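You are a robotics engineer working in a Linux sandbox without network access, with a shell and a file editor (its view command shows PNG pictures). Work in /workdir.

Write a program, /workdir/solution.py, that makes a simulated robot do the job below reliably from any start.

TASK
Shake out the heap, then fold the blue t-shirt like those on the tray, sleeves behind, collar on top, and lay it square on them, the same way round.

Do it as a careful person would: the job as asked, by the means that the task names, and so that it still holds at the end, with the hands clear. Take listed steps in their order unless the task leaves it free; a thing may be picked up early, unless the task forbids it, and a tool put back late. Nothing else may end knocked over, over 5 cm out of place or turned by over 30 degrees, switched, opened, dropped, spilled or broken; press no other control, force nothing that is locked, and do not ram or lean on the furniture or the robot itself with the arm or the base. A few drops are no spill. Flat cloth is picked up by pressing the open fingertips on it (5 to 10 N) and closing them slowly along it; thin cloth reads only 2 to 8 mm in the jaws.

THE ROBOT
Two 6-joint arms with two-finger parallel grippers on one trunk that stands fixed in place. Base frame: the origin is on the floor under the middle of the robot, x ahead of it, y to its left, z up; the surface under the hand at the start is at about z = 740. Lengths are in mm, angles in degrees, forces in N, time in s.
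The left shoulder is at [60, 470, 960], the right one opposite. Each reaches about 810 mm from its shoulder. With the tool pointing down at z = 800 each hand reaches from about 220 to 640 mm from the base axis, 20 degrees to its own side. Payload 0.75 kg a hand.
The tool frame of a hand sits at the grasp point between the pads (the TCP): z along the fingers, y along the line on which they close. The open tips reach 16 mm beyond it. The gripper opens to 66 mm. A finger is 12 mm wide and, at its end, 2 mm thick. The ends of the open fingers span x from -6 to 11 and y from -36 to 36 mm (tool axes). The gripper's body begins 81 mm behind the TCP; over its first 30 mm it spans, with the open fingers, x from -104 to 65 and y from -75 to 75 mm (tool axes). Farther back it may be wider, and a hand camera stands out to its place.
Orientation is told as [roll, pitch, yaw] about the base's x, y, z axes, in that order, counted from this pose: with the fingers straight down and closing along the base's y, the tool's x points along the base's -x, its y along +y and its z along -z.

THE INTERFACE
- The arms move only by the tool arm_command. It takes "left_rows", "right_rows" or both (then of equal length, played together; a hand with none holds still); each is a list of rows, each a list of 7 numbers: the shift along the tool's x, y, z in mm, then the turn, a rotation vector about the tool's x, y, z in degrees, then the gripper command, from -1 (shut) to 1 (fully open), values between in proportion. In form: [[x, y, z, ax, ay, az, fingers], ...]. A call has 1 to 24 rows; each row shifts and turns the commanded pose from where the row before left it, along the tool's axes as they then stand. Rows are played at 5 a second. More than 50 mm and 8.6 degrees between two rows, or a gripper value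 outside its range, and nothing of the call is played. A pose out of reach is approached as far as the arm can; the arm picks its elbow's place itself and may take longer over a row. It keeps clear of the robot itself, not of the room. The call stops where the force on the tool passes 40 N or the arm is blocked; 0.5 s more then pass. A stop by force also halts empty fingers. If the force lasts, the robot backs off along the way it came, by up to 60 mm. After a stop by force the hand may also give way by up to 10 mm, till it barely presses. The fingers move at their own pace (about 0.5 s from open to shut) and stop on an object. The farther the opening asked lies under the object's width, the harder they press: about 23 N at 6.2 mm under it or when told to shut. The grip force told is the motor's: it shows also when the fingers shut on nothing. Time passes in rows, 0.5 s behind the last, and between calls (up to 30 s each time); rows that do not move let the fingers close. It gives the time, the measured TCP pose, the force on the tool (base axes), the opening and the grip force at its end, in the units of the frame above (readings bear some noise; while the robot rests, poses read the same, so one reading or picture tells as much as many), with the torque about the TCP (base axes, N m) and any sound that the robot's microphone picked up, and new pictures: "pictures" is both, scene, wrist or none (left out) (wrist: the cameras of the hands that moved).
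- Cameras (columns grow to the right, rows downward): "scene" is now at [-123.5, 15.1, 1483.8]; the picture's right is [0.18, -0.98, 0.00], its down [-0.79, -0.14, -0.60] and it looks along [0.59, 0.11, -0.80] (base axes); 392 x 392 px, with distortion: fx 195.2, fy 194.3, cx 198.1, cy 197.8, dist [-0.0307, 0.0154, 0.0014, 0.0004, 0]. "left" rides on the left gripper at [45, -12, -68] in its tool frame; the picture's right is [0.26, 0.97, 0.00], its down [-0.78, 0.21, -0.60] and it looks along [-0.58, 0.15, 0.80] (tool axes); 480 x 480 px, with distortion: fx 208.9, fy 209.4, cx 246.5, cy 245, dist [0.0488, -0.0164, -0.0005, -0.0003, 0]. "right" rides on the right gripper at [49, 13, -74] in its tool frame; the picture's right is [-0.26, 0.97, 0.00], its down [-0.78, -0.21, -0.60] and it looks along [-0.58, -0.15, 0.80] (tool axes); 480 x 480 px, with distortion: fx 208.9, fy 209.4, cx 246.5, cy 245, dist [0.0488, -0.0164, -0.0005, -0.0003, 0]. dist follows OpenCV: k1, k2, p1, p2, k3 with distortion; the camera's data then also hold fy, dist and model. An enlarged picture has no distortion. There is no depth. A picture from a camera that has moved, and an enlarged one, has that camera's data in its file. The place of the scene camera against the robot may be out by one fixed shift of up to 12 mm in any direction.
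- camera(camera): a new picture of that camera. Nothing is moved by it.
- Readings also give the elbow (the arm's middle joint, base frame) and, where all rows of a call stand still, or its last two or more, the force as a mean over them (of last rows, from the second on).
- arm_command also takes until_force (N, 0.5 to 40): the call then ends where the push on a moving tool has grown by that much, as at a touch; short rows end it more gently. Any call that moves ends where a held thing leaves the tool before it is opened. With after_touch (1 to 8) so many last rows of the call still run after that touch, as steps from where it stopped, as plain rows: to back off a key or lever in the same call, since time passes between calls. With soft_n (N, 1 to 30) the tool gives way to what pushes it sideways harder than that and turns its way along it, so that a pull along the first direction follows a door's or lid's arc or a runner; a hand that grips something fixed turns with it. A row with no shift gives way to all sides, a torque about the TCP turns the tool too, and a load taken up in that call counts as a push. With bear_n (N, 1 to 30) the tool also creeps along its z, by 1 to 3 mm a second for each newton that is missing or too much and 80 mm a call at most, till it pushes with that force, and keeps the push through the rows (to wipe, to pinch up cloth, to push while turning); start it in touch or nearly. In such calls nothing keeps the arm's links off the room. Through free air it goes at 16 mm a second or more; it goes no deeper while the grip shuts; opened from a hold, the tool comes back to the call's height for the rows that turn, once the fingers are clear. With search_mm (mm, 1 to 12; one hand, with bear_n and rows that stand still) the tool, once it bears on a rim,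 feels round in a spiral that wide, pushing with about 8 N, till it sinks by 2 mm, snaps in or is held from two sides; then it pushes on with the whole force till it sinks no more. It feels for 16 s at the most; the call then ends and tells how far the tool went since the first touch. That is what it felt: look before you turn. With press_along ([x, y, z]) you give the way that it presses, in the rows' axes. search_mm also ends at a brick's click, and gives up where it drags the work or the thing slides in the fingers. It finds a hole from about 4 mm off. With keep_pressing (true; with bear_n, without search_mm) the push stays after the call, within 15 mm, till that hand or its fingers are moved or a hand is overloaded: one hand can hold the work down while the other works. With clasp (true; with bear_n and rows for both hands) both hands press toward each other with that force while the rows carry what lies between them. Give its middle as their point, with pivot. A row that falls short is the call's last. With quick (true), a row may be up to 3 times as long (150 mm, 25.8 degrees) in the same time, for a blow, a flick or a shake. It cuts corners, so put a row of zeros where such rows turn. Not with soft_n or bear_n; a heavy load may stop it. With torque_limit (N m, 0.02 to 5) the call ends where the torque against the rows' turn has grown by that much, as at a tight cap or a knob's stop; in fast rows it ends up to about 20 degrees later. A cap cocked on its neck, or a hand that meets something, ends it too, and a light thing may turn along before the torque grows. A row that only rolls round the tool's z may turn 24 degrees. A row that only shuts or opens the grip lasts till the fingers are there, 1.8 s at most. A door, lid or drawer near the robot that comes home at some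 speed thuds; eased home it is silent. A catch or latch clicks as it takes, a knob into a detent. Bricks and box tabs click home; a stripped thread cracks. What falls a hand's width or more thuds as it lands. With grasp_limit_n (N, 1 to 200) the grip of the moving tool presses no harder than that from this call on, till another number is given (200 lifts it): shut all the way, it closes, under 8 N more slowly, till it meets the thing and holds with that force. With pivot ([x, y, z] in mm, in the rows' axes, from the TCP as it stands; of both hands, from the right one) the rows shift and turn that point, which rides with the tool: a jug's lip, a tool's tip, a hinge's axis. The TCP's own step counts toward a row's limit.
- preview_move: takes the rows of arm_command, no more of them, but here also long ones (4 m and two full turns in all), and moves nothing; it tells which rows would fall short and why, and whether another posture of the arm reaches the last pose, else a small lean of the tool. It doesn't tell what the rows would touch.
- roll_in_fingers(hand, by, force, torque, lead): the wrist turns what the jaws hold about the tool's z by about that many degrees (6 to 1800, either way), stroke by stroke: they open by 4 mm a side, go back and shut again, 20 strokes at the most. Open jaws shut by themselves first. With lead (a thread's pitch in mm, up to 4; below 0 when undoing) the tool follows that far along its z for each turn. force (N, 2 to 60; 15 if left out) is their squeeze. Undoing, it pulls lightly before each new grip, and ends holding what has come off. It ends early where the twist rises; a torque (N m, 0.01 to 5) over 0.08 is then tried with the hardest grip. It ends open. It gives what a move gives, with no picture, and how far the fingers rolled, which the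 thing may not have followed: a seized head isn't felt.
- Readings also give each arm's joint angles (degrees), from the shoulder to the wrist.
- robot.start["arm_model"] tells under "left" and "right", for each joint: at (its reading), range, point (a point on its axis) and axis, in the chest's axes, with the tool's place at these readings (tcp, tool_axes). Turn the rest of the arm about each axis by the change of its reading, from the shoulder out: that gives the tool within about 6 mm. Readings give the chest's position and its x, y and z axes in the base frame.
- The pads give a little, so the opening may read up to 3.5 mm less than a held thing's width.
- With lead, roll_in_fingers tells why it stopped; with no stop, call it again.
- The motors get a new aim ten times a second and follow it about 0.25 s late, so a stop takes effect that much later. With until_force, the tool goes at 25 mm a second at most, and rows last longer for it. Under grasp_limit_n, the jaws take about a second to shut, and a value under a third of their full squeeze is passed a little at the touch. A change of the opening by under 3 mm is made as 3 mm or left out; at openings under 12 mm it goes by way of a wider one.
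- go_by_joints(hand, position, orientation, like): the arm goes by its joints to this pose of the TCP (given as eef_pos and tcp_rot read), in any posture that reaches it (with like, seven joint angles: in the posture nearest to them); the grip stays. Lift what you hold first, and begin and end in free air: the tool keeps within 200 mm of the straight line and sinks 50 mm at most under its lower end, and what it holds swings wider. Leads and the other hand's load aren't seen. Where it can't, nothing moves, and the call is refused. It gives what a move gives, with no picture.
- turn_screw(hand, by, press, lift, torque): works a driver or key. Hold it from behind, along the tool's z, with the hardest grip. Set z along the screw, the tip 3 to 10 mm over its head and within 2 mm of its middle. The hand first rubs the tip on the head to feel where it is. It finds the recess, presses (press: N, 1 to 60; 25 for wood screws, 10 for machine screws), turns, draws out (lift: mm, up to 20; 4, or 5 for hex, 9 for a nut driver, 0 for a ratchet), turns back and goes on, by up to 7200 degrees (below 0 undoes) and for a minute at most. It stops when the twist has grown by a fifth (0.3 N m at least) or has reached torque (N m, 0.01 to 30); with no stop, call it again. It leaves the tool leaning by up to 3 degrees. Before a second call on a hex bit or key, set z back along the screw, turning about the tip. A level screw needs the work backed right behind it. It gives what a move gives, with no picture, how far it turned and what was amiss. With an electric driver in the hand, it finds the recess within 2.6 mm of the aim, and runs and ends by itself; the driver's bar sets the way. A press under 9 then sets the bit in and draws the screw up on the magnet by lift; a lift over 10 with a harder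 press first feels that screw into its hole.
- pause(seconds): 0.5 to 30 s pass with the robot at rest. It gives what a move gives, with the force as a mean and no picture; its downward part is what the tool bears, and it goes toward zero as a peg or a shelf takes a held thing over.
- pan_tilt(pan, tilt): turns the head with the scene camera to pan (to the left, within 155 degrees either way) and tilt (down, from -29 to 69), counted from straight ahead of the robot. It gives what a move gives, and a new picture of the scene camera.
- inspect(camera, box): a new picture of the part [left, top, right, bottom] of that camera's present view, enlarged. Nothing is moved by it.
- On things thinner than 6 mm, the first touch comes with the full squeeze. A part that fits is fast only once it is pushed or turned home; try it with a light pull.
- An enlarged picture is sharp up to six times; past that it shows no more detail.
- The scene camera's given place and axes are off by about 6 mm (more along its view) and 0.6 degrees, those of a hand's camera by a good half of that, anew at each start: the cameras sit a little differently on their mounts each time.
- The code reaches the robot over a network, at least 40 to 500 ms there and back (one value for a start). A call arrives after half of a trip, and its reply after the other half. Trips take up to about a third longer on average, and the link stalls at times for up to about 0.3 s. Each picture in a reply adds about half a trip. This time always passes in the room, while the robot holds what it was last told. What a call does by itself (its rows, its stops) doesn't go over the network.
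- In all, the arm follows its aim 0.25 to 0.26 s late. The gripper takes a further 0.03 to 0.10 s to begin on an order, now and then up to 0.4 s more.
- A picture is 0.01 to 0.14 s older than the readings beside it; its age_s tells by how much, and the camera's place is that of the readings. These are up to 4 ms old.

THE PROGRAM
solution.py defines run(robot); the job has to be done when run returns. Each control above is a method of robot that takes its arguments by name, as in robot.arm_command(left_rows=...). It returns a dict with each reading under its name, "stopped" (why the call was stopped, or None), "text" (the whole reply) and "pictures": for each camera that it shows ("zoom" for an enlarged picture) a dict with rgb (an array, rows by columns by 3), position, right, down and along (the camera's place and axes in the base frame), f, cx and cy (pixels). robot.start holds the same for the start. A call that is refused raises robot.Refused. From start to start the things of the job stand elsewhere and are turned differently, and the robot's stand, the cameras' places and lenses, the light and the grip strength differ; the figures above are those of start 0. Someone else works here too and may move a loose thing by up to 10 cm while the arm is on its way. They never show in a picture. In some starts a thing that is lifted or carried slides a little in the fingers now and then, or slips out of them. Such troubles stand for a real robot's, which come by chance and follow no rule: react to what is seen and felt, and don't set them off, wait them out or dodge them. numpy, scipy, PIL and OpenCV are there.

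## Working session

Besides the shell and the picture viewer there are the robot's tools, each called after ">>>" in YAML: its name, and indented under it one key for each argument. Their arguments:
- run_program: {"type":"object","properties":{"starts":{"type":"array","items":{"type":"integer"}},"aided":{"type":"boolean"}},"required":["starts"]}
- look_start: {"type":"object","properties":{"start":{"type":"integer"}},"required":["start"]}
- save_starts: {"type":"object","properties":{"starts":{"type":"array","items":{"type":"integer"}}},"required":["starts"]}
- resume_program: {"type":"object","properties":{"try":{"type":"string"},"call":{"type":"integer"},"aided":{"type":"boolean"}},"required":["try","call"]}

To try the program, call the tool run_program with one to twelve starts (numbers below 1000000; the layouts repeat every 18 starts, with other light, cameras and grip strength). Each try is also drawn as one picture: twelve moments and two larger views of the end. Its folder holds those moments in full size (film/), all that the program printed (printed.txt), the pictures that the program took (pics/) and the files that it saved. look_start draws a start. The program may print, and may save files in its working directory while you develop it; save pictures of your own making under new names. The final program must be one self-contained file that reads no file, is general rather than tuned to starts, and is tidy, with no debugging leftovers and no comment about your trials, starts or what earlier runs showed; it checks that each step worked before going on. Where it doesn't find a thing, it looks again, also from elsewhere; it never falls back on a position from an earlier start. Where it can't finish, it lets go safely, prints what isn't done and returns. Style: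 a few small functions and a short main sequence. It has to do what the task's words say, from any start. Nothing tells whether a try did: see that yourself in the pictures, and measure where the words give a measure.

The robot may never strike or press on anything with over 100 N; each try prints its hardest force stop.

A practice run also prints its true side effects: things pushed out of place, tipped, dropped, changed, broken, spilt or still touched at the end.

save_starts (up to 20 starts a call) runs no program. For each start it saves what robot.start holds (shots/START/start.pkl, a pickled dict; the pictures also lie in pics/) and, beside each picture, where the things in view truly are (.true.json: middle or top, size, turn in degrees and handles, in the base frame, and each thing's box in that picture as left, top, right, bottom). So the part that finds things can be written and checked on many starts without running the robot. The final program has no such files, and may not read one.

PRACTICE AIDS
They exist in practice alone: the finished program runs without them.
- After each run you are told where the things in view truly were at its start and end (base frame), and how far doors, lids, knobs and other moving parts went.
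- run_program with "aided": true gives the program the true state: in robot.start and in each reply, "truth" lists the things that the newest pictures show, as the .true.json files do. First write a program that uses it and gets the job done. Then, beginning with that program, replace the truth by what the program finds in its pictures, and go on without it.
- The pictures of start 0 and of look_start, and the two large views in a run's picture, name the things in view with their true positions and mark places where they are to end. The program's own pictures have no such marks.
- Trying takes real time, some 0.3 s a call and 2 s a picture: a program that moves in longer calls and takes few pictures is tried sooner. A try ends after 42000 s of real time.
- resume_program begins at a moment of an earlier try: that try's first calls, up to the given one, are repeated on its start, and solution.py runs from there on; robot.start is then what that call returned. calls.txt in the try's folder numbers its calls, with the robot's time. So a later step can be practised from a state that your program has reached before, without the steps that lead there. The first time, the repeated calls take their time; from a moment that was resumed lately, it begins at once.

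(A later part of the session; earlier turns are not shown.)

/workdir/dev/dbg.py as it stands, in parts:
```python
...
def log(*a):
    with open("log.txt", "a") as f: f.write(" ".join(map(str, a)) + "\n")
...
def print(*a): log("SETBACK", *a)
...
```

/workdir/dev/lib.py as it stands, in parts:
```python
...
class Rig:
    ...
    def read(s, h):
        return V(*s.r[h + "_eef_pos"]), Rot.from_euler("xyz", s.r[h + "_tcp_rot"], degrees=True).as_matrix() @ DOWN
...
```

```bash
cd /workdir && wc dev/steps.py && sed -n 1,420p dev/steps.py
```

```text
  397  2294 18134 dev/steps.py


# ---------------------------------------------------------------- the tray

COLLAR_END, LEFT_SIDE = vec(133, 0), vec(0, 111)    # where the tray's rim is taken
RELIEF = 8.0                                        # the hand aims this much higher, so that the tray turns easily


def rim_pose(tray, spot, height, outward=0.0):
    """The right hand astride the tray's rim, leaning away from the pile."""
    out = tray.angle + heading(spot)
    tilt = Rotation.from_rotvec(22 * vec(*toward(out + 90), 0), degrees=True).as_matrix()
    tip = above(tray.place(spot) + (outward + 0.4 * max(height - 12, 0)) * toward(out), height)
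    return tip, tilt @ tool(tray.angle + 90 - heading(spot))


def rim_in_reach(tray, spot):
    tip, axes = rim_pose(tray, spot, 5)
    return eased("right", tip, axes)[:, 2] @ axes[:, 2] > np.cos(np.radians(10))


def close_to(a, b, distance, angle):
    return np.linalg.norm(a.origin - b.origin) < distance and abs(wrap(a.angle - b.angle)) < angle


def clear_of_deck(tray):
    """The tray's place, a little farther out where a higher pile would touch the robot's deck."""
    return Frame(*tray.pose + (np.clip(DECK_X + 10 - tray.place(TRAY_RIM)[:, 0].min(), 0, 24), 0, 0))


class Tray:
    """The tray with the pile, which the right hand slides to where both hands reach it, and back."""

    def __init__(self, rig):
        self.rig = rig
        self.frame = self.home = None
        self.away = False
        self.inset = 4.0

    def locate(self):
        """Look where the tray stands. Where it is first seen, or where someone else has put it, is its place."""
        before, self.frame = self.frame, find_tray(self.rig, self.frame)
        if before is None or not (self.away or close_to(self.frame, before, 15, 6)):
            self.home = clear_of_deck(self.frame)
        return self.frame

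    def take_rim(self, spot):
        """Pinch the rim without touching the pile. Gives the offset from the seen rim to the fingertips."""
        rig, tray = self.rig, self.frame
        rig.move({"right": (*rim_pose(tray, spot, 150, -15), 28)}, speed=400, quick=True)
        rig.move({"right": rim_pose(tray, spot, 70, 15)}, rest=2)
        outward = find_rim(rig, Frame(*tray.place(spot), tray.angle + heading(spot))) - self.inset
        if not close_to(self.locate(), tray, 20, 8):
            raise Setback("the tray has been moved")
        rig.move({"right": rim_pose(tray, spot, 55, outward + 3)}, {"right": rim_pose(tray, spot, 30, outward + 3)}, speed=80, rest=1)
        (low, axes), lag = rim_pose(tray, spot, 10, outward), rig.tip("right") - rig.measured("right")[0]
        rig.move({"right": (low + lag * (1, 1, 0), axes)}, speed=50)
        rig.set_jaws(["right"], [28] * 5, bear_n=5)
        self.away = True
        rig.set_jaws(["right"], [0])
        if not 4 < rig.opening("right") < 10:
            self.inset = np.clip(self.inset + (3 if rig.opening("right") < 1 else -3), 0, 9)
            raise Setback("the fingers missed the tray's rim")
        return rig.tip("right") + vec(0, 0, RELIEF) - rim_pose(tray, spot, 0)[0]

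    def steer(self, goal, spot, distance, angle):
        way = np.linspace(self.frame.pose, goal.pose, 9)[1:]
        offset = self.take_rim(spot)
        for _ in range(3):
            poses = [rim_pose(Frame(*pose), spot, 0) for pose in way]
            try:
                self.rig.move(*[{"right": (tip + offset, axes)} for tip, axes in poses], speed=90)
            finally:
                self.frame = Frame(*way[np.argmin([np.linalg.norm(tip + offset - self.rig.tip("right")) +
                                                   100 * np.linalg.norm(axes - self.rig.aim["right"][1]) for tip, axes in poses])])
            twisted = self.rig.opening("right") > 11
            if close_to(self.locate(), goal, distance, angle) or twisted:
                return
            way = [way[-1] + np.clip(goal.pose - self.frame.pose, (-30, -30, -12), (30, 30, 12))]

    def slide(self, goal, spot, distance, angle):
        """Bring the tray within distance and angle of goal."""
        for _ in range(5):
            if close_to(self.locate(), goal, distance, angle):
                return
            try:
                self.steer(goal, spot, distance / 2, angle / 2)
            except Setback as setback:
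                print("Trying again:", setback)
            let_go(self.rig, ["right"], np.clip(self.rig.opening("right") + 10, 16, 28))
        if not close_to(self.locate(), goal, 1.5 * distance, 1.5 * angle):
            raise Stuck("the tray could not be slid into place")

    def near_home(self):
        """The place nearest to the tray's own where the hand has room at the collar end."""
        places = (Frame(*self.home.pose + (-back, back / 3, 0)) for back in range(0, 400, 10))
        return next(place for place in places if rim_in_reach(place, COLLAR_END))

    def fetch(self):
        if not rim_in_reach(self.locate(), COLLAR_END):
            self.slide(Frame(*self.near_home().pose - (30, 0, 0)), LEFT_SIDE, 25, 20)
        self.slide(TRAY_PLACE, COLLAR_END, 16, 5)

    def put_back(self):
        if self.away:
            self.slide(self.near_home(), COLLAR_END, 17, 12)
            self.slide(self.home, LEFT_SIDE, 24, 15)
            self.away = False
        return True


# ---------------------------------------------------------------- the steps

AHEAD = Frame(0, 15, 0)             # along which the shirt is shaken out and spread
ASIDE = Frame(440, -30, -85)        # where the hem is laid down for the hands to change corners
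HALF_PLACE = Frame(433, 222, -72)   # where the fold across the shirt is laid down
TRAY_PLACE = Frame(475, -200, -72)  # where both hands reach the pile
ALONE = {"left": Frame(310, 330, -52), "right": Frame(590, 0, 141)}    # where one hand lays the shirt down
UPPER_HALF = PILE_LENGTH + 2        # from the fold across the shirt to its collar
NECK_DIP = 10.0                     # from the collar's tips to its back
BULGE = 8.0                         # by which the thick sides of a folded shirt seem to stand out


def corner_grips(rig, shirt, chance):
    """Where to pinch two sharp corners: far apart but not diagonally, and off the line that was held last."""
    def doubt(point, cover):
        turned_away = unit(point - shirt.inside(point, 35)) @ unit(point - rig.head["position"][:2])
        return 400 * max(cover, 0.32) + 90 * max(turned_away, 0) ** 2 + chance * np.random.random()

    def merit(a, b):
        apart = np.linalg.norm(a - b)
        fresh = np.linalg.norm(np.linspace(*rig.last_held) - np.array([[a], [b]]), axis=-1).min(1).max()
        like_hem = fresh > 100 and 235 < apart < 335 and np.all(np.abs(shirt.depth(np.linspace(a, b)) - 12) < 20)
        return min(apart, 350, 1250 - 2 * apart) + 0.6 * min(a[1] - b[1], 250) + min(fresh, 250) + 220 * like_hem

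    corners = [(shirt.inside(point, 28), doubt(point, cover)) for point, cover in shirt.corners()]
    pairs = [(merit(a, b) - da - db, a, b) for (a, da), (b, db) in itertools.permutations(corners, 2) if a[1] > b[1] - 60]
    for _, *points in sorted(pairs, key=lambda pair: -pair[0]):
        spots = {hand: (point, bearing(hand, point) + 90) for hand, point in zip(HANDS, points)}
        if choose_stances(spots):
            return spots
    raise Setback("no two corners of the t-shirt are in reach")


def lay_by_corners(rig, spots):
    """Take the heap by two far corners, shake it out and lay it down toward the robot."""
    pinch(rig, spots, jaws=50)
    hold = Hold(rig)
    hold.go(hold.start, (10, 120))
    hold.gap, hold.stance = np.clip(hold.gap, 290, 500), {"left": (-70, 0), "right": (70, 0)}
    hold.go(AHEAD, (520, 420))
    hold.stretch(AHEAD, 520, 420, 560)
    hold.shake(AHEAD, 520, 420)
    hold.go(AHEAD, (690, 400), speed=300, quick=True)
    hold.go(AHEAD, (690, 350), (350, 25), (300, 10), speed=200)
    let_go(rig)


def hem_grips(shirt, hem, side):
    """Where to pinch the hem's corners, the left hand on that side (1 or -1) of the hem's frame."""
    spots = {}
    for hand in HANDS:
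        t = side * SIDE[hand]
        corner = shirt.rim[np.argmin(np.linalg.norm(shirt.rim - hem.at(-15, t * (HALF_WIDTH + 15)), axis=1))]
        spots[hand] = (corner + vec(15, -12 * t) @ hem.axes, hem.angle + 90 - 25 * SIDE[hand])
    return spots if spots["left"][0][1] - spots["right"][0][1] > -90 and choose_stances(spots) else None


def lift_by_hem(rig, spots):
    pinch(rig, spots, jaws=46)
    hold = Hold(rig)
    hold.gap = min(hold.gap, 293)
    if abs(hold.start.angle) > 45:
        hold.go(Frame(480, 15, hold.start.angle * 0.7), (0, 130))
    hold.stance = {"left": (-25, 15), "right": (25, 15)}
    hold.go(AHEAD, (500, 200), (480, 520))
    hold.shake(AHEAD, 480, 520)
    return hold


def lay_by_hem(rig, spots):
    """Take the shirt by its hem, shake it and spread it with the collar away from the robot."""
    hold = lift_by_hem(rig, spots)
    hold.go(AHEAD, (725, 490), speed=300, quick=True, rest=2)
    hold.go(AHEAD, (735, 430), (715, 370), (660, 300), (360, 28), (279, 10), speed=200)
    let_go(rig)


def turn_over(rig, spots):
    """Lay the shirt down sideways by its hem, change corners between the hands, and spread it other side up."""
    hold = lift_by_hem(rig, spots)
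    hold.go(Frame(470, 80, ASIDE.angle / 2), (0, 500))
    hold.stance = {"left": (30, 10), "right": (90, 0)}
    hold.go(ASIDE, (-245, 480), (-275, 400), rest=2)
    hold.go(ASIDE, (-290, 320), (-40, 28), (0, 10), speed=200)
    let_go(rig)
    spots = hem_grips(look(rig), Frame(*ASIDE.origin, ASIDE.angle + 180), 1)
    if spots:
        lay_by_hem(rig, spots)


def waist_grips(shirt, hem):
    """Where to pinch both sides of the spread shirt for the fold across it."""
    s = collar_at(shirt, hem) - UPPER_HALF
    right, left = sides_at(shirt, hem, s - 35)
    return {"left": (hem.at(s, left - 18), hem.angle), "right": (hem.at(s, right + 18), hem.angle)}


def fold_in_half(rig, spots):
    """Lift the spread shirt by both sides and lay its upper half down on its lower half."""
    pinch(rig, spots)
    hold = Hold(rig)
    hold.gap += 8
    hold.go(hold.start, (30, 120))
    midway = Frame(510, 10, HALF_PLACE.angle / 2)
    hold.go(midway, (0, 310))
    hold.shake(midway, 0, 330)
    hold.go(HALF_PLACE, (240, 300), (265, 270), speed=150, rest=2)
    hold.go(HALF_PLACE, (265, 220), (35, 25), (0, 10), speed=180)
    let_go(rig)


def lift_by_side(rig, shirt, fold):
    """Lift all layers of the halved shirt along the line of its right side fold."""
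    top = collar_at(shirt, fold)
    spots = {"left": (fold.at(17, -103), fold.angle + 90, 40), "right": (fold.at(max(top - 62, 165), -104), fold.angle + 90, -18)}
    pinch(rig, spots, jaws=56, wanted=5.4)
    hold = Hold(rig)
    hold.gap += 8
    hold.go(hold.start, (35, 130))
    return hold, fold.local(hold.start.origin)[0] - top / 2


def lay_on_pile(hold, pile, shift, skew, farther, turn):
    """Let the hanging left side down on the pile, then draw the front back over it and over the right side."""
    back = Frame(*pile.at(shift, -PILE_WIDTH / 2), pile.angle + 94)
    across = Frame(*back.at(farther, -skew - 3.7 * turn), back.angle + turn)
    top = PILE_HEIGHT
    hold.go(across, (45, top + 370), speed=180, rest=3)
    hold.learn_sag()
    hold.go(across, (50, top + 327), (215, top + 160), speed=130)
    hold.learn_sag()
    hold.go(back, (125, top + 130, 12), (80, top + 70, 24), (35, top + 24, 30), speed=110)
    hold.learn_sag()
    hold.go(back, (7, top + 14, 30), speed=60)
    return back


def misfit(shirt, pile):
    """How far the shirt lies beyond the one below it: at its left corner, at its neck, and along its left side."""
    s, t = pile.local(shirt.cells).T
    corner = -s[t > PILE_WIDTH / 2 - 25].min(initial=0) - PILE_LENGTH / 2
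    neck = s[np.abs(t) < 20].max(initial=0) - (PILE_LENGTH / 2 - NECK_DIP)
    return corner, neck, vec(*[sides_at(shirt, pile, s)[1] for s in range(-90, 51, 35)]) - PILE_WIDTH / 2 - BULGE


def fold_onto_pile(rig, tray):
    """Fold both sides behind the halved shirt while laying it on the pile, and lift it again if it lies askew."""
    tray.fetch()
    place, pile = tray.frame, find_pile(rig, tray.frame)
    shirt = look(rig, 8)
    if not lies_halved(shirt):
        raise Setback("the t-shirt has been moved")
    hold, off_middle = lift_by_side(rig, shirt, find_half_fold(shirt))
    aim = vec(off_middle + 6, 17, 1, 0)
    for allowed in (10, 14, 20):
        hold.go(hold.start, (70, 420))
        hold.shake(hold.start, 70, 420)
        back = lay_on_pile(hold, pile, *aim)
        corner, neck, left = misfit(look_at_pile(rig, pile), pile)
        if not close_to(tray.locate(), place, 18, 6):
            break
        if max(abs(corner), abs(neck), *np.abs(left), np.ptp(left) - 2) < allowed:
            let_go(rig, jaws=20)
            return pile
        aim += np.clip([-0.5 * neck, 0.7 * corner + 0.35 * neck, -left.mean(), 0.3 * (left[0] - left[-1] + 5)],
                       (-15, -20, -25, -6), (15, 20, 25, 6))
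        hold.go(back, (60, PILE_HEIGHT + 110, 15), (110, PILE_HEIGHT + 230), (50, PILE_HEIGHT + 390))
    raise Setback("the t-shirt does not come to lie square on the pile")


def lies_square(rig, pile):
    """Whether the shirt lies front up on the pile, with its print in the middle and its edges on the pile's."""
    shirt = look_at_pile(rig, pile)
    corner, neck, left = misfit(shirt, pile)
    cells = pile.local(shirt.cells)
    beyond = np.abs([cells.min(0) + BULGE, cells.max(0) - (0, BULGE)]) - (PILE_LENGTH / 2, PILE_WIDTH / 2)
    return shirt.sun is not None and np.abs([corner, neck, *left, *beyond.ravel(), pile.local(shirt.sun)[1]]).max() < 25


def covers_pile(rig, tray):
    return np.linalg.norm(look_at_pile(rig, tray).centre - tray.origin) < 40


def take_off(rig, shirt, tray):
    """Pinch a shirt that lies askew on the tray, clear of the pile's edges."""
    beyond = np.max(np.abs(tray.local(shirt.cells)) - (PILE_LENGTH / 2, PILE_WIDTH / 2), 1)
    best = np.argmax(np.minimum(np.abs(beyond - 10), 2 * shirt.depth(shirt.cells)))
    spot = shirt.cells[best]
    pinch(rig, {"left" if spot[1] > 0 else "right": (spot,)}, level=(PILE_HEIGHT + 10) * (beyond[best] < 0))


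def put_down(rig):
    """Shake out whatever cloth a hand still holds, lay it at length on the table, and clear the hands."""
    held = sorted((hand for hand in rig.stance if rig.jaws[hand] < 1 and rig.opening(hand) > 0.6), key=rig.opening)[-1:]
    empty = [hand for hand in HANDS if hand not in held and rig.jaws[hand] < 66]
    if empty:
        let_go(rig, empty)
    if held:
        hand, hold = held[0], Hold(rig)
        hold.go(hold.start, (0, max(380, rig.tip(hand)[2] - TABLE)))
        hold.stance = {hand: (-45 * SIDE[hand] - ALONE[hand].angle, 0)}
        hold.go(ALONE[hand], (250, 560))
        hold.shake(ALONE[hand], 250, 560)
        hold.go(ALONE[hand], (350, 500), (350, 430), (40, 30), (0, 12))
        rig.last_held = np.zeros((2, 2))
        let_go(rig, held)


def lies_halved(shirt):
    if shirt.sun is None:
        return False
    fold = find_half_fold(shirt)
    across = fold.local(shirt.cells)[:, 1]
    sleeves_out = min(across.max(), -across.min()) > HALF_WIDTH + 13
    right_length = abs(collar_at(shirt, fold) - UPPER_HALF) < 20
    return sleeves_out and right_length and match(shirt, fold, HEM) > 0.6 and close_to(fold, HALF_PLACE, 120, 25)


def shows_hem(shirt, hem):
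    return min(match(shirt, hem, HEM, 13), match(shirt, hem, SIDES, 13)) > 0.52 and collar_at(shirt, hem) > 262


def lies_spread(shirt, hem):
    """Whether the shirt lies open and front up, with its hem toward the robot."""
    even = shirt.sun is not None and abs(hem.local(shirt.sun)[1]) < 20
    return even and shirt.area > 120000 and abs(wrap(hem.angle)) < 25 and collar_at(shirt, hem) > 375


def choose_step(rig, shirt, history):
    """The step that suits how the shirt lies on the table, and where to pinch for it."""
    hem = find_hem(shirt)
    front = -1 if shirt.sun is None else 1
    if shows_hem(shirt, hem):
        if lies_spread(shirt, hem):
            return fold_in_half, waist_grips(shirt, hem)
        front_up, back_up = hem_grips(shirt, hem, front), hem_grips(shirt, hem, -front)
        if back_up and not front_up and collar_at(shirt, hem) > 375:
            return turn_over, back_up
        if (front_up or back_up) and history[-2:] != [lay_by_hem] * 2:
            return lay_by_hem, front_up or back_up
    return lay_by_corners, corner_grips(rig, shirt, min(15 * len(history), 120))


def next_step(rig, tray, history):
    """Look how the shirt lies and do what comes next. True once it lies square on the pile."""
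    shirt = look(rig)
    if lies_halved(shirt):
        return lies_square(rig, fold_onto_pile(rig, tray))
    if np.all(np.abs(tray.locate().local(shirt.cells)) < (125, 100), 1).sum() > 500:
        take_off(rig, shirt, tray.frame)
    elif tray.away:
        tray.put_back()
    else:
        step, spots = choose_step(rig, shirt, history)
        history.append(step)
        step(rig, spots)
    return False


def persist(rig, step, tries):
    """Repeat a step, each time with free hands and the head aimed, until it gives True."""
    for _ in range(tries):
        try:
            put_down(rig)
            if rig.head is None:
                calibrate(rig)
            if step():
                return True
        except Stuck as stuck:
            print("Giving up:", stuck)
            break
        except (Setback, rig.robot.Refused) as setback:
            print("Trying again:", setback)
            if isinstance(setback, Unseen):
                rig.head = None
    return False


def run(robot):
    rig = Rig(robot)
    tray, history = Tray(rig), []
    folded = persist(rig, lambda: next_step(rig, tray, history), 40)
    if not persist(rig, tray.put_back, 3):
        print("Not done: the tray is not back in its place.")
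    if not (folded and persist(rig, lambda: covers_pile(rig, tray.frame), 1)):
        print("Not done: the blue t-shirt does not lie folded on the pile.")
```

```bash
cd /workdir && sed -n 196,285p dev/base.py; diff dev/steps.py dev/steps_029.py; diff dev/base.py dev/base_029.py; cat dev/e20.py dev/dbg.py dev/go.sh
```

```text
    def zoom(self, centre, radius):
        """An enlarged scene picture of what lies within radius of centre."""
        half = self.head["f"] * radius / ((centre - self.head["position"]) @ self.head["along"])
        middle = np.clip(project(self.head, centre + self.camera_shift), half, len(self.head["rgb"]) - 1 - half)
        box = [int(round(v)) for v in (*(middle - half), *(middle + half))]
        picture = dict(self.robot.inspect(camera="scene", box=box)["pictures"]["zoom"])
        picture["position"] = picture["position"] - self.camera_shift
        return picture


def row(a, b):
    """The row that leads from pose a to pose b."""
    shift = a[1].T @ (b[0] - a[0] - FINGERTIP * (b[1][:, 2] - a[1][:, 2]))
    turn = Rotation.from_matrix(a[1].T @ b[1]).as_rotvec(degrees=True)
    return [*shift.tolist(), *turn.tolist(), float(b[2]) / 33 - 1]


def row_size(a, b):
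    """The step from pose a to pose b, as a share of what one row may hold."""
    step = row(a, b)
    return max(np.linalg.norm(step[:3]) / 49.5, np.linalg.norm(step[3:6]) / 8.5)


# ---------------------------------------------------------------- pictures

def project(picture, points):
    rays = points - picture["position"]
    flat = np.stack([rays @ picture["right"], rays @ picture["down"]], -1) / (rays @ picture["along"])[..., None]
    return vec(picture["cx"], picture["cy"]) + picture["f"] * flat


def unproject(picture, pixels, level, axis=2):
    """Where the pixels' rays meet the plane on which that coordinate equals level."""
    flat = (pixels - vec(picture["cx"], picture["cy"])) / picture["f"]
    rays = picture["along"] + flat[..., :1] * picture["right"] + flat[..., 1:] * picture["down"]
    return picture["position"] + rays * (level - picture["position"][axis]) / rays[..., axis, None]


def tones(picture, wood):
    """Log red, green and blue of each pixel against the table's, which takes out the light's colour."""
    return np.moveaxis(np.log((cv2.GaussianBlur(picture["rgb"].astype(np.float32), (0, 0), 0.8) + 4) / (wood + 4)), 2, 0)


def blue_cloth(picture, wood):
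    red, _, blue = tones(picture, wood)
    sure = ndimage.binary_opening((blue - red > 0.8) & (blue > -0.9), iterations=1)
    return ndimage.binary_dilation(sure, iterations=2) & (blue - red > 0.58)


def largest(mask):
    labels, count = ndimage.label(mask)
    if not count:
        return mask
    return ndimage.binary_fill_holes(labels == 1 + np.argmax(np.bincount(labels.ravel())[1:]))


def hull(mask):
    outline = cv2.convexHull(np.argwhere(mask)[:, ::-1].astype(np.int32))
    return cv2.fillConvexPoly(np.zeros(mask.shape, np.uint8), outline, 1) > 0


def from_above(picture, mask, height):
    """A mask of the picture, laid out on the table's map at that height."""
    pixels = project(picture, np.dstack([MAP, np.full(MAP_SHAPE, TABLE + height)])).astype(np.float32)
    return cv2.remap(mask.astype(np.float32), pixels[..., 0], pixels[..., 1], cv2.INTER_LINEAR) > 0.5


class Frame:
    """Flat coordinates: s along a heading from an origin, t to the left of it."""

    def __init__(self, x, y, angle):
        self.origin, self.angle, self.pose = vec(x, y), angle, vec(x, y, angle)
        self.axes = np.array([toward(angle), toward(angle + 90)])

    def at(self, s, t):
        return self.origin + vec(s, t) @ self.axes

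    def place(self, points):
        return self.origin + points @ self.axes

    def local(self, points):
        return (points - self.origin) @ self.axes.T


class Patch:
    """A region of the table's map."""

    def __init__(self, mask):
        self.cells = np.argwhere(mask) * MAP_CELL + MAP_CORNER
6d5
< RELIEF = 8.0                                        # the hand aims this much higher, so that the tray turns easily
38d36
<         self.inset = 4.0
52c50
<         outward = find_rim(rig, Frame(*tray.place(spot), tray.angle + heading(spot))) - self.inset
---
>         outward = find_rim(rig, Frame(*tray.place(spot), tray.angle + heading(spot))) - 3
62d59
<             self.inset = np.clip(self.inset + (3 if rig.opening("right") < 1 else -3), 0, 9)
64c61
<         return rig.tip("right") + vec(0, 0, RELIEF) - rim_pose(tray, spot, 0)[0]
---
>         return rig.tip("right") + vec(0, 0, 1) - rim_pose(tray, spot, 0)[0]
def run(robot):
    global RELIEF
    rig = Rig(Spy(robot)); trace(); calibrate(rig); tray = Tray(rig); tray.locate()
    for RELIEF in (12, 6):
        log("RELIEF", RELIEF)
        try: tray.fetch(); tray.put_back()
        except Setback as e: log("SETBACK", e)

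import pickle, time, sys
def log(*a):
    with open("log.txt", "a") as f: f.write(" ".join(map(str, a)) + "\n")
class Spy:
    def __init__(s, robot): globals()['SPY'] = s; s.r = robot; s.start = robot.start; s.Refused = robot.Refused; s.truth = {}; s.n = 0; s.z = 0; s.t = 0; s.keep(robot.start)
    def keep(s, r):
        for t in r.get("truth") or []: s.truth[t["name"]] = t
    def __getattr__(s, name):
        def call(**kw):
            r = getattr(s.r, name)(**kw); s.n += 1; s.keep(r); s.t = r.get("time_s", s.t)
            if name == "inspect":
                t = s.truth.get("blue t-shirt")
                who = sys._getframe(2).f_code.co_name; o = [(x["centre"], x["yaw"]) for x in (s.truth.get("linen tray"), s.truth.get("folded white t-shirt")) if x]
                log(f"#{s.n} t={s.t} zoom{s.z} {who}", *(["own", np.round(t["own_corners"]).astype(int).tolist(), "neck", t["neck"], "open", t["lies_open"], "top", t["top_z"], "| corners", np.round(t["corners"]).astype(int).tolist(), "| tray", o] if t else [])); s.z += 1
            if name == "arm_command":
                if r["stopped"] or "out of reach" in r["text"]: log(f"#{s.n} !!", r["stopped"], [l for l in r["text"].split("\n") if "out of reach" in l])
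                log(f"  .{s.n} t={s.t}", "bear" if "bear_n" in kw else "", *[f"{h[0]} {r[h+'_eef_pos']} {r[h+'_tcp_rot']} F{r[h+'_wrist_force']} J{[round(j) for j in r[h+'_joint angles'][4:]] if h+'_joint angles' in r else ''} o={r[h+'_opening']}" for h in HANDS if h + "_rows" in kw])
            return r
        return call
def save(rig, tray=None): log("STATE", repr(dict(home=tray and tray.home.pose.tolist(), shift=rig.camera_shift.tolist(), bias={h: rig.bias[h].tolist() for h in HANDS}, wood=rig.wood.tolist())))
def restore(robot, st):
    rig = Rig(robot); rig.head = robot.camera(camera="scene")["pictures"]["scene"]
    rig.camera_shift = vec(*st["shift"]); rig.wood = vec(*st["wood"]); rig.bias = {h: vec(*st["bias"][h]) for h in HANDS}
    rig.aim = {h: (vec(320, 480 * SIDE[h], 1050), tool(0)) for h in HANDS}
    return rig
LAYOUTS = [[459.0, 52.0], [443.0, -81.0], [443.0, -104.0], [464.0, 125.0], [392.0, 70.0], [372.0, 30.0], [496.0, 59.0], [368.0, 77.0], [412.0, 107.0], [386.0, -59.0], [455.0, 83.0], [424.0, -12.0], [325.0, -31.0], [383.0, 5.0], [406.0, 88.0], [492.0, 83.0], [446.0, 97.0], [518.0, 25.0]]
def layout(rig): return int(np.argmin(np.linalg.norm(np.array(LAYOUTS) - rig.robot.truth["blue t-shirt"]["centre"][:2], axis=1)))
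def brief(v):
    if isinstance(v, Frame): return "F" + str(np.round(v.pose).astype(int).tolist())
    if isinstance(v, Patch): return f"patch {v.area} sun {None if getattr(v, 'sun', None) is None else v.sun.round()}"
    if isinstance(v, dict): return str({k: np.round(np.hstack(x)).tolist() for k, x in v.items()})
    if isinstance(v, tuple): return str(np.round(np.hstack(v)).astype(int).tolist()).replace(' ', '')
    if isinstance(v, np.number): return str(round(float(v), 1))
    if isinstance(v, np.ndarray): return str(v.round(1).tolist())
    return str(v) if isinstance(v, (bool, np.bool_, int, float, str, type(None), tuple, dict, list)) else "."
def trace():
    def wrap_(name, f, before):
        def g(*a, **k):
            if before: log("STEP", name, "after", SPY.n, *[brief(x) for x in a])
            r = f(*a, **k)
            if name == "find_hem": log("  hem", brief(r), [round(match(a[0], r, P), 2) for P in (HEM, SIDES)], round(collar_at(a[0], r)), brief(a[0]))
            elif name == "find_half_fold": log("  fold", brief(r), round(match(a[0], r, HEM), 2), round(collar_at(a[0], r)), np.round(sides_at(a[0], r, 14)), r.local(a[0].sun).round(), a[0].area)
            elif not before: log("  " + name, brief(r))
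            return r
        return g
    G = globals()
    for n in ("lay_by_corners", "lay_by_hem", "fold_in_half", "fold_onto_pile", "lift_by_side", "lay_on_pile", "turn_over", "take_off"):
        if n in G: G[n] = wrap_(n, G[n], True)
    for n in ("find_hem", "find_half_fold", "find_tray", "sight", "find_pile", "misfit", "find_rim", "lies_square"):
        if n in G: G[n] = wrap_(n, G[n], False)

def print(*a): log("SETBACK", *a)
_run, _locate = run, Tray.locate
def _loc(self):
    r = _locate(self)
    if "TRAY" not in globals(): globals()["TRAY"] = self; save(self.rig, self)
    return r
Tray.locate = _loc
def run(robot):
    t0 = time.time(); trace(); _run(Spy(robot))
    if "TRAY" in globals() and TRAY.rig.head: TRAY.rig.zoom(above(TRAY.frame.origin, 55), 200)
    log("real", time.time() - t0)
#!/bin/bash
cd /workdir; cat dev/base.py dev/steps.py dev/dbg.py "$@" > solution.py; python3 -c "import solution"; date
```

```bash
cd /workdir && cat dev/tr.py; python3 dev/tr.py 030 v | head -120; ls runs | tail -20
```

```text
import sys,re,glob
for d in sorted(glob.glob(f'runs/{sys.argv[1]}_start*'),key=lambda d:(len(d),d)):
    print('\n'+d.split('start')[1],end=': '); o=66; n=0
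    for l in open(d+'/log.txt'):
        if l.startswith('  .'):
            o=float(l.split('o=')[-1]) if ' l [' not in l else 66; m=re.findall(r'\[(.*?)\]',l); z=float(m[0].split(',')[2]); fz=float(m[2].split(',')[2])
        elif 'find_rim' in l: print('|',end=' ')
        elif l.startswith('  find_tray') and o<15.3 and len(sys.argv)>2: print('%s o%.0f z%.0f F%.0f;'%(l.split(',')[-1].strip(' ]\n'),o,z-700,fz),end=' ')
        elif l.startswith('  find_tray') and o<15.3: print('%.0f'%o,end=' ')
        elif l.startswith(('RELIEF','SETBACK')): print('['+l.strip()[-22:]+']',end=' ')

16: [RELIEF 12] | -71 o6 z57 F-3; -73 o6 z58 F-1; | 9 o8 z61 F3; 33 o5 z62 F1; 31 o6 z61 F6; [RELIEF 6] | -64 o8 z57 F3; -72 o8 z57 F2; | 19 o6 z59 F5; 
26: [RELIEF 12] | [ now the measured one)] | [ now the measured one)] | -73 o6 z57 F-6; | -16 o8 z64 F6; -9 o8 z65 F6; [ now the measured one)] | [ now the measured one)] | [ now the measured one)] [RELIEF 6] | -68 o7 z57 F0; -68 o8 z57 F-1; -71 o8 z57 F-1; | -23 o10 z62 F9; -11 o10 z63 F9; -11 o13 z64 F12; | -4 o6 z60 F3; 3 o6 z61 F5; 
28: [RELIEF 12] | -7 o7 z57 F-5; | -69 o6 z63 F2; -72 o6 z64 F-0; | [ missed the tray's rim] | [ missed the tray's rim] | [ missed the tray's rim] | [ missed the tray's rim] | [ missed the tray's rim] [not be slid into place] [RELIEF 6] | [ missed the tray's rim] | [ missed the tray's rim] | [ missed the tray's rim] | [ missed the tray's rim] | [ missed the tray's rim] [not be slid into place] 
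32: [RELIEF 12] | -69 o6 z60 F-2; -73 o6 z60 F-3; | 13 o6 z62 F-0; [RELIEF 6] | -66 o6 z60 F1; -74 o6 z60 F0; -75 o6 z60 F-1; | 7 o7 z62 F4; 12 o8 z63 F4; 
44: [RELIEF 12] | [ now the measured one)] | -75 o5 z58 F-4; [ now the measured one)] | [ now the measured one)] | [ now the measured one)] | [ now the measured one)] | [ now the measured one)] | [ now the measured one)] [not be slid into place] [RELIEF 6] | [ now the measured one)] | [ now the measured one)] | [ now the measured one)] | [ now the measured one)] | [ missed the tray's rim] [not be slid into place] 028_start32
028_start35
028_start7
029_start36
029_start37
029_start38
029_start41
029_start43
029_start44
029_start45
029_start47
029_start48
029_start51
029_start52
029_start53
030_start16
030_start26
030_start28
030_start32
030_start44
```

```bash
cd /workdir && grep -n "" runs/030_start28/log.txt | sed -n 1,95p | cut -c1-170
```

```text
1:  .2 t=3.6  l [467.8, 136.0, 941.9] [0.2, 0.3, 11.6] F[-9.7, 8.2, -2.3] J[0, 86, 51] o=0.0 r [467.1, -136.7, 940.8] [-0.2, 0.6, -11.9] F[-9.7, -6.8, -1.2] J[0, 86, 51] 
2:#3 t=3.6 zoom0 sight own [[379, 60, 741], [447, 85, 741], [523, -3, 741], [386, 146, 741]] neck [546.0, 79.0, 748.0] open 0.2 top 858.0 | corners [[348, 116, 746], [528
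3:  sight [9.1, 13.6, 0.0]
4:#4 t=3.6 zoom1 sight own [[379, 60, 741], [447, 85, 741], [523, -3, 741], [386, 146, 741]] neck [546.0, 79.0, 748.0] open 0.2 top 858.0 | corners [[348, 116, 746], [528
5:  sight [3.8, 4.6, 0.0]
6:  .5 t=5.3  l [319.4, 471.1, 1063.9] [-0.9, -0.1, 0.5] F[3.6, 0.5, 2.6] J[1, 90, 0] o=65.5 r [327.9, -474.3, 1067.0] [1.0, 0.2, -0.5] F[4.9, 0.6, 2.7] J[1, 91, -1] o=65
7:#6 t=5.3 zoom2 find_tray own [[379, 60, 741], [447, 85, 741], [523, -3, 741], [386, 146, 741]] neck [546.0, 79.0, 748.0] open 0.2 top 858.0 | corners [[348, 116, 746], 
8:  find_tray F[466, -451, -11]
9:STATE {'home': [465.5060049507235, -451.49489456641186, -11.018132327294616], 'shift': [6.453470962092512, 9.12755682432785, 0.0], 'bias': {'left': [2.6400670634422383,
10:RELIEF 12
11:#7 t=5.3 zoom3 find_tray own [[379, 60, 741], [447, 85, 741], [523, -3, 741], [386, 146, 741]] neck [546.0, 79.0, 748.0] open 0.2 top 858.0 | corners [[348, 116, 746],
12:  find_tray F[470, -452, -11]
13:#8 t=5.3 zoom4 find_tray own [[379, 60, 741], [447, 85, 741], [523, -3, 741], [386, 146, 741]] neck [546.0, 79.0, 748.0] open 0.2 top 858.0 | corners [[348, 116, 746],
14:  find_tray F[470, -452, -11]
15:  .9 t=7.4  r [496.8, -294.2, 903.3] [-21.2, 0.9, -10.5] F[-9.1, -4.5, -1.2] J[-16, 90, 41] o=28.1
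16:  .10 t=8.8  r [503.5, -291.7, 826.4] [-21.0, 0.3, -10.7] F[1.8, 0.8, 2.4] J[-16, 80, 44] o=28.1
17:#11 t=8.8 zoom5 g own [[379, 60, 741], [447, 85, 741], [523, -3, 741], [386, 146, 741]] neck [546.0, 79.0, 748.0] open 0.2 top 858.0 | corners [[348, 116, 746], [528, 
18:  find_rim 10.0
19:#12 t=8.8 zoom6 find_tray own [[379, 60, 741], [447, 85, 741], [523, -3, 741], [386, 146, 741]] neck [546.0, 79.0, 748.0] open 0.2 top 858.0 | corners [[348, 116, 746]
20:  find_tray F[469, -453, -11]
21:  .13 t=10.6  r [499.0, -309.5, 787.0] [-21.0, 0.3, -10.4] F[1.2, 1.2, 2.2] J[-17, 72, 45] o=28.1
22:  .14 t=11.7  r [495.5, -327.0, 767.6] [-21.0, 0.2, -10.4] F[1.5, 0.7, 2.5] J[-18, 68, 45] o=28.1
23:  .15 t=13.3 bear r [494.5, -330.0, 758.0] [-21.0, 0.1, -10.3] F[2.2, 3.7, 12.1] J[-18, 66, 45] o=27.3
24:  .16 t=14.2  r [494.4, -331.3, 756.3] [-21.0, -0.1, -10.7] F[1.3, 2.5, 9.7] J[-19, 66, 45] o=6.6
25:  .17 t=16.4  r [461.1, -338.1, 756.9] [-22.5, 0.6, -11.1] F[9.4, 2.0, -4.7] J[-19, 64, 48] o=6.6
26:#18 t=16.4 zoom7 find_tray own [[379, 60, 741], [447, 85, 741], [523, -3, 741], [386, 146, 741]] neck [546.0, 79.0, 748.0] open 0.2 top 858.0 | corners [[348, 116, 746
27:  find_tray F[442, -459, -7]
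28:  .19 t=17.3  r [458.4, -338.1, 757.4] [-22.8, 1.0, -11.7] F[0.1, -0.4, -1.2] J[-19, 64, 49] o=16.8
29:  .20 t=18.7  r [460.4, -316.2, 877.0] [-23.5, 1.1, -11.8] F[-0.2, -0.6, -4.0] J[-17, 82, 45] o=16.8
30:  .21 t=20.0  r [322.1, -477.5, 1058.7] [-0.2, 0.1, -0.7] F[3.3, -0.2, 2.1] J[0, 89, -1] o=65.5
31:#22 t=20.0 zoom8 find_tray own [[379, 60, 741], [447, 85, 741], [523, -3, 741], [386, 146, 741]] neck [546.0, 79.0, 748.0] open 0.2 top 858.0 | corners [[348, 116, 746
32:  find_tray F[443, -459, -7]
33:#23 t=20.0 zoom9 find_tray own [[379, 60, 741], [447, 85, 741], [523, -3, 741], [386, 146, 741]] neck [546.0, 79.0, 748.0] open 0.2 top 858.0 | corners [[348, 116, 746
34:  find_tray F[439, -459, -7]
35:  .24 t=21.9  r [609.0, -479.4, 894.0] [4.1, -1.9, 82.4] F[-12.1, 0.9, -0.9] J[2, 90, -84] o=27.7
36:  .25 t=23.3  r [610.3, -479.7, 814.7] [8.4, -1.4, 82.6] F[-15.1, 0.5, 0.4] J[2, 87, -85] o=27.7
37:#26 t=23.3 zoom10 g own [[379, 60, 741], [447, 85, 741], [523, -3, 741], [386, 146, 741]] neck [546.0, 79.0, 748.0] open 0.2 top 858.0 | corners [[348, 116, 746], [528
38:  find_rim 2.0
39:#27 t=23.3 zoom11 find_tray own [[379, 60, 741], [447, 85, 741], [523, -3, 741], [386, 146, 741]] neck [546.0, 79.0, 748.0] open 0.2 top 858.0 | corners [[348, 116, 74
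40:  find_tray F[442, -458, -7]
41:  .28 t=25.1  r [585.3, -478.8, 779.6] [16.4, -0.6, 82.6] F[0.8, 0.3, 1.5] J[2, 91, -85] o=27.7
42:  .29 t=26.2  r [576.6, -476.1, 760.0] [19.5, -0.2, 82.3] F[-4.1, -1.1, 5.0] J[2, 92, -84] o=27.3
43:  .30 t=27.8 bear r [577.1, -476.2, 759.5] [19.3, -0.2, 82.3] F[8.7, -1.7, 9.4] J[2, 92, -84] o=26.5
44:  .31 t=28.7  r [577.9, -475.2, 758.4] [19.0, -0.3, 82.1] F[-3.8, -1.2, 7.6] J[2, 92, -84] o=6.2
45:  .32 t=32.1  r [519.2, -336.6, 763.4] [21.6, 0.7, 17.9] F[8.0, -1.1, 2.5] J[25, 59, -24] o=5.9
46:#33 t=32.1 zoom12 find_tray own [[379, 60, 741], [447, 85, 741], [523, -3, 741], [386, 146, 741]] neck [546.0, 79.0, 748.0] open 0.2 top 858.0 | corners [[348, 116, 74
47:  find_tray F[473, -210, -69]
48:  .34 t=33.1  r [513.8, -327.9, 763.6] [21.9, 0.6, 14.7] F[9.0, -1.2, -0.4] J[26, 57, -22] o=5.9
49:#35 t=33.1 zoom13 find_tray own [[379, 60, 741], [447, 85, 741], [523, -3, 741], [386, 146, 741]] neck [546.0, 79.0, 748.0] open 0.2 top 858.0 | corners [[348, 116, 74
50:  find_tray F[480, -198, -72]
51:  .36 t=34.0  r [511.0, -324.1, 762.1] [21.9, 0.7, 14.9] F[5.0, -0.6, -0.9] J[26, 56, -22] o=16.4
52:  .37 t=35.4  r [512.6, -338.2, 877.3] [22.3, 1.9, 15.5] F[-0.2, 0.2, -3.6] J[23, 73, -16] o=16.0
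53:  .38 t=36.7  r [325.8, -465.8, 1058.0] [0.5, 0.3, 0.6] F[3.5, 0.3, 3.1] J[0, 89, 0] o=65.9
54:#39 t=36.7 zoom14 find_tray own [[379, 60, 741], [447, 85, 741], [523, -3, 741], [386, 146, 741]] neck [546.0, 79.0, 748.0] open 0.2 top 858.0 | corners [[348, 116, 74
55:  find_tray F[475, -199, -72]
56:#40 t=36.7 zoom15 find_tray own [[379, 60, 741], [447, 85, 741], [523, -3, 741], [386, 146, 741]] neck [546.0, 79.0, 748.0] open 0.2 top 858.0 | corners [[348, 116, 74
57:  find_tray F[476, -199, -72]
58:  .41 t=38.4  r [526.7, -365.2, 895.5] [21.8, 1.3, 16.9] F[-8.1, 0.9, -1.0] J[22, 78, -19] o=28.1
59:  .42 t=39.8  r [531.7, -361.7, 819.9] [22.0, 0.2, 17.5] F[1.0, -0.4, 2.5] J[23, 67, -24] o=28.1
60:#43 t=39.8 zoom16 g own [[379, 60, 741], [447, 85, 741], [523, -3, 741], [386, 146, 741]] neck [546.0, 79.0, 748.0] open 0.2 top 858.0 | corners [[348, 116, 746], [528
61:  find_rim -7.0
62:#44 t=39.8 zoom17 find_tray own [[379, 60, 741], [447, 85, 741], [523, -3, 741], [386, 146, 741]] neck [546.0, 79.0, 748.0] open 0.2 top 858.0 | corners [[348, 116, 74
63:  find_tray F[475, -199, -72]
64:  .45 t=41.7  r [520.7, -323.1, 780.8] [22.0, 0.1, 17.7] F[1.3, 0.6, 2.0] J[25, 60, -23] o=28.1
65:  .46 t=42.9  r [521.7, -321.9, 772.6] [22.1, -0.4, 17.5] F[-2.2, -4.7, 16.5] J[26, 59, -23] o=28.1
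66:  .47 t=44.5 bear r [521.9, -321.6, 772.3] [22.2, -0.4, 17.4] F[0.8, -1.4, 7.8] J[26, 59, -23] o=28.1
67:  .48 t=45.4  r [520.9, -321.3, 771.1] [22.2, -0.2, 17.5] F[1.0, -1.3, 5.1] J[26, 59, -23] o=0.0
68:SETBACK Trying again: the fingers missed the tray's rim
69:  .49 t=46.4  r [518.8, -320.3, 770.1] [22.0, 0.0, 17.8] F[1.8, -0.5, 2.6] J[26, 59, -23] o=16.0
70:  .50 t=47.7  r [520.7, -337.2, 881.1] [22.4, 1.8, 18.5] F[-0.3, 0.3, -3.8] J[22, 76, -18] o=16.0
71:  .51 t=49.1  r [326.8, -469.5, 1060.1] [0.2, 0.8, 1.3] F[4.1, 0.3, 3.0] J[0, 90, -1] o=65.9
72:#52 t=49.1 zoom18 find_tray own [[379, 60, 741], [447, 85, 741], [523, -3, 741], [386, 146, 741]] neck [546.0, 79.0, 748.0] open 0.2 top 857.0 | corners [[348, 116, 74
73:  find_tray F[478, -192, -71]
74:  .53 t=50.6  r [527.6, -356.6, 898.7] [21.8, 1.4, 18.3] F[-8.2, -1.3, -0.6] J[21, 79, -18] o=28.1
75:  .54 t=52.0  r [533.9, -354.8, 823.6] [21.8, 0.4, 18.4] F[0.5, 0.6, 3.1] J[23, 69, -23] o=28.1
76:#55 t=52.0 zoom19 g own [[379, 60, 741], [447, 85, 741], [523, -3, 741], [386, 146, 741]] neck [546.0, 79.0, 748.0] open 0.2 top 857.0 | corners [[348, 116, 746], [528
77:  find_rim -7.0
78:#56 t=52.0 zoom20 find_tray own [[379, 60, 741], [447, 85, 741], [523, -3, 741], [386, 146, 741]] neck [546.0, 79.0, 748.0] open 0.2 top 857.0 | corners [[348, 116, 74
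79:  find_tray F[474, -193, -72]
80:  .57 t=53.9  r [521.1, -314.4, 782.4] [21.8, 0.3, 18.6] F[1.7, -0.7, 2.1] J[25, 61, -22] o=28.1
81:  .58 t=55.1  r [522.7, -313.3, 774.6] [22.0, 0.2, 18.2] F[-9.8, -7.8, 20.1] J[25, 60, -22] o=28.5
82:  .59 t=56.7 bear r [523.0, -313.2, 774.4] [22.0, 0.1, 18.1] F[-4.5, -1.7, 5.4] J[25, 60, -22] o=28.1
83:  .60 t=57.6  r [517.6, -310.9, 770.7] [22.1, 1.3, 19.0] F[-8.1, -1.7, 1.8] J[25, 61, -22] o=0.0
84:SETBACK Trying again: the fingers missed the tray's rim
85:  .61 t=58.6  r [517.3, -307.8, 771.3] [22.5, 1.2, 19.0] F[-0.3, -0.9, 5.1] J[25, 61, -22] o=16.0
86:  .62 t=59.9  r [524.1, -327.1, 883.1] [22.4, 2.3, 19.5] F[0.1, 0.7, -3.7] J[22, 77, -17] o=16.0
87:  .63 t=61.3  r [328.6, -470.5, 1065.8] [0.4, 0.6, 1.8] F[4.0, 0.6, 2.5] J[0, 91, -2] o=65.9
88:#64 t=61.3 zoom21 find_tray own [[379, 60, 741], [447, 85, 741], [523, -3, 741], [386, 146, 741]] neck [546.0, 79.0, 748.0] open 0.2 top 857.0 | corners [[348, 116, 74
89:  find_tray F[475, -196, -72]
90:  .65 t=62.8  r [526.5, -359.4, 900.0] [21.5, 1.5, 18.4] F[-8.8, -0.5, -1.0] J[21, 79, -19] o=28.1
91:  .66 t=64.2  r [532.3, -354.9, 823.6] [21.7, 0.5, 18.5] F[1.5, -0.1, 2.9] J[23, 68, -23] o=28.1
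92:#67 t=64.2 zoom22 g own [[379, 60, 741], [447, 85, 741], [523, -3, 741], [386, 146, 741]] neck [546.0, 79.0, 748.0] open 0.2 top 857.0 | corners [[348, 116, 746], [528
93:  find_rim -8.0
94:#68 t=64.2 zoom23 find_tray own [[379, 60, 741], [447, 85, 741], [523, -3, 741], [386, 146, 741]] neck [546.0, 79.0, 748.0] open 0.2 top 857.0 | corners [[348, 116, 74
95:  find_tray F[475, -196, -72]
```

```bash
cd /workdir && cat > dev/rimz.py <<'E'
import sys,re,glob
for run in sys.argv[1:]:
  for d in sorted(glob.glob(f'runs/{run}_start*'),key=lambda d:(len(d),d)):
    L=open(d+'/log.txt').read().split('\n'); out=[]
    for i,l in enumerate(L):
        if 'find_rim' in l and l.startswith('  find_rim'):
            e=l.split()[-1]; ft=[x for x in L[i:i+3] if x.startswith('  find_tray')]
            mv=[x for x in L[i:i+9] if x.startswith('  .')]
            k=[j for j,x in enumerate(mv) if 'bear' in x]
            if not k: continue
            k=k[0]; m=re.findall(r'\[(.*?)\]',mv[k]); z=float(m[0].split(',')[2]); roll=float(m[1].split(',')[0]); yaw=float(m[1].split(',')[2])
            o=float(mv[k+1].split('o=')[-1]) if k+1<len(mv) else -1
            kind='S' if roll<-10 else ('P' if yaw<35 else 'H')
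            out.append(f'{kind}{float(e):+.0f}:z{z-755:.0f},o{o:.0f}')
    print(d[5:],' '.join(out))
E
python3 dev/rimz.py 026 027 028 029 030
```

```text
026_start0 
026_start1 H-5:z4,o7 P-21:z10,o7 P-20:z10,o7
026_start2 H-9:z6,o7 P-6:z5,o6
026_start4 S+6:z6,o7 H+2:z5,o6 P+3:z4,o6 P+1:z4,o6 S+7:z6,o6
026_start7 H-3:z4,o6 P-2:z4,o7
026_start9 H+0:z6,o6 P+1:z4,o6
026_start11 S+21:z4,o7 H+11:z5,o6 P-8:z9,o6
026_start12 S+15:z3,o7 H-3:z5,o7 P-12:z8,o7
026_start13 H-5:z8,o6 P-5:z5,o6
026_start14 H-9:z8,o6 P-12:z6,o6
026_start15 H+5:z3,o7 P+2:z4,o7
026_start16 H+4:z4,o6 P+1:z3,o6
027_start18 H+12:z3,o6 P+2:z7,o6 P+3:z6,o6 H+13:z3,o6 P-2:z6,o6
027_start19 H-4:z4,o7 P-20:z10,o6
027_start21 H+2:z5,o6 P+1:z4,o6
027_start22 S+7:z6,o6 H+2:z5,o6 P+4:z4,o6
027_start23 H-4:z8,o6 P-6:z4,o6 H-5:z8,o6
027_start24 S+1:z5,o7 H+3:z3,o6 P+6:z3,o6 S+7:z4,o7
027_start26 H-7:z6,o6 P-2:z2,o7 H-5:z5,o7
027_start27 H+5:z6,o6 P+3:z4,o6
027_start28 S+10:z3,o7 H-2:z6,o7 P-7:z9,o6
027_start31 H-16:z8,o6 P-12:z6,o7
027_start32 H-3:z8,o6 P-8:z6,o6 P-10:z6,o6
027_start35 S-1:z8,o6 H-4:z5,o7 P+0:z3,o6 S-1:z7,o6 S-1:z7,o6 H-3:z6,o6 P-2:z3,o6 S+0:z7,o6
028_start0 H-3:z3,o6 P+2:z7,o6 P-2:z6,o6
028_start7 H-5:z4,o6 P-1:z4,o7
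028_start16 H+3:z4,o6 P+5:z3,o6 P+2:z3,o7 H+3:z4,o6
028_start18 H+5:z3,o6 P+3:z6,o7
028_start19 H-4:z4,o7 P-20:z10,o6
028_start22 S+8:z6,o6 H+1:z5,o6 P+5:z4,o6
028_start23 H-5:z8,o6 P-5:z5,o6 H-6:z8,o6
028_start24 S+1:z5,o7 H+3:z3,o6 P+9:z2,o7 P+7:z3,o6 S+5:z5,o7
028_start26 H-8:z6,o6 P-2:z2,o7 H-4:z5,o7
028_start28 S+10:z3,o7 H+2:z6,o7 P-8:z9,o6
028_start32 H-3:z7,o6 P-10:z6,o6 H-1:z8,o6
028_start35 S+0:z8,o6 H-3:z5,o6 P+1:z4,o6 S-1:z7,o6 S+0:z8,o6 H-3:z6,o6 P+0:z3,o6 S+0:z7,o6
029_start36 H+3:z3,o7 P-1:z6,o7 H-17:z3,o7
029_start37 H+3:z4,o6 P-14:z10,o6
029_start38 H-5:z6,o7 P-6:z5,o7
029_start41 H-9:z8,o7 P-10:z5,o6 H-14:z7,o7 H-13:z8,o6 H-9:z8,o6
029_start43 H+5:z4,o6 P+4:z4,o6 H+7:z4,o6 H+4:z4,o6
029_start44 H-1:z6,o7 H+1:z2,o7 P-1:z2,o0 P-3:z2,o7 P-3:z2,o7 P-2:z1,o0 P-3:z2,o0 P-3:z2,o7 H-9:z4,o7 H-2:z5,o7
029_start45 H+3:z6,o6 P-1:z4,o6
029_start47 S+4:z4,o6 H-2:z6,o6 P-12:z10,o6
029_start48 S+21:z3,o7 H+11:z4,o6 P-8:z8,o6 S+15:z4,o7
029_start51 H+3:z3,o7 P+2:z4,o7
029_start52 H-4:z4,o6 P-1:z3,o7 P-5:z3,o7
029_start53 S+5:z7,o6 H-13:z5,o6 P-7:z3,o7 S+5:z7,o6
030_start16 H+3:z4,o6 P+3:z3,o6 H+4:z4,o6 P+4:z3,o7
030_start26 H-8:z6,o7 H-11:z5,o7 H-10:z4,o6 P-1:z2,o7 H-10:z5,o7 H-9:z6,o7 H-9:z6,o7 P-1:z2,o7 H-10:z5,o6
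030_start28 S+10:z3,o7 H+2:z4,o6 P-7:z17,o0 P-7:z19,o0 P-8:z30,o20 P-8:z29,o3 P-8:z25,o0 P-8:z25,o0 P-8:z25,o0 P-9:z26,o0 P-7:z25,o0 P-8:z25,o0
030_start32 H-3:z7,o6 P-6:z6,o6 H-4:z8,o6 P-6:z6,o6
030_start44 H-2:z6,o6 H-2:z4,o6 P+0:z2,o6 P-2:z3,o6 P+0:z2,o6 P+0:z2,o6 P+1:z2,o6 P-1:z2,o6 P+0:z2,o6 P+1:z2,o6 P+1:z2,o6 P+2:z8,o0
```

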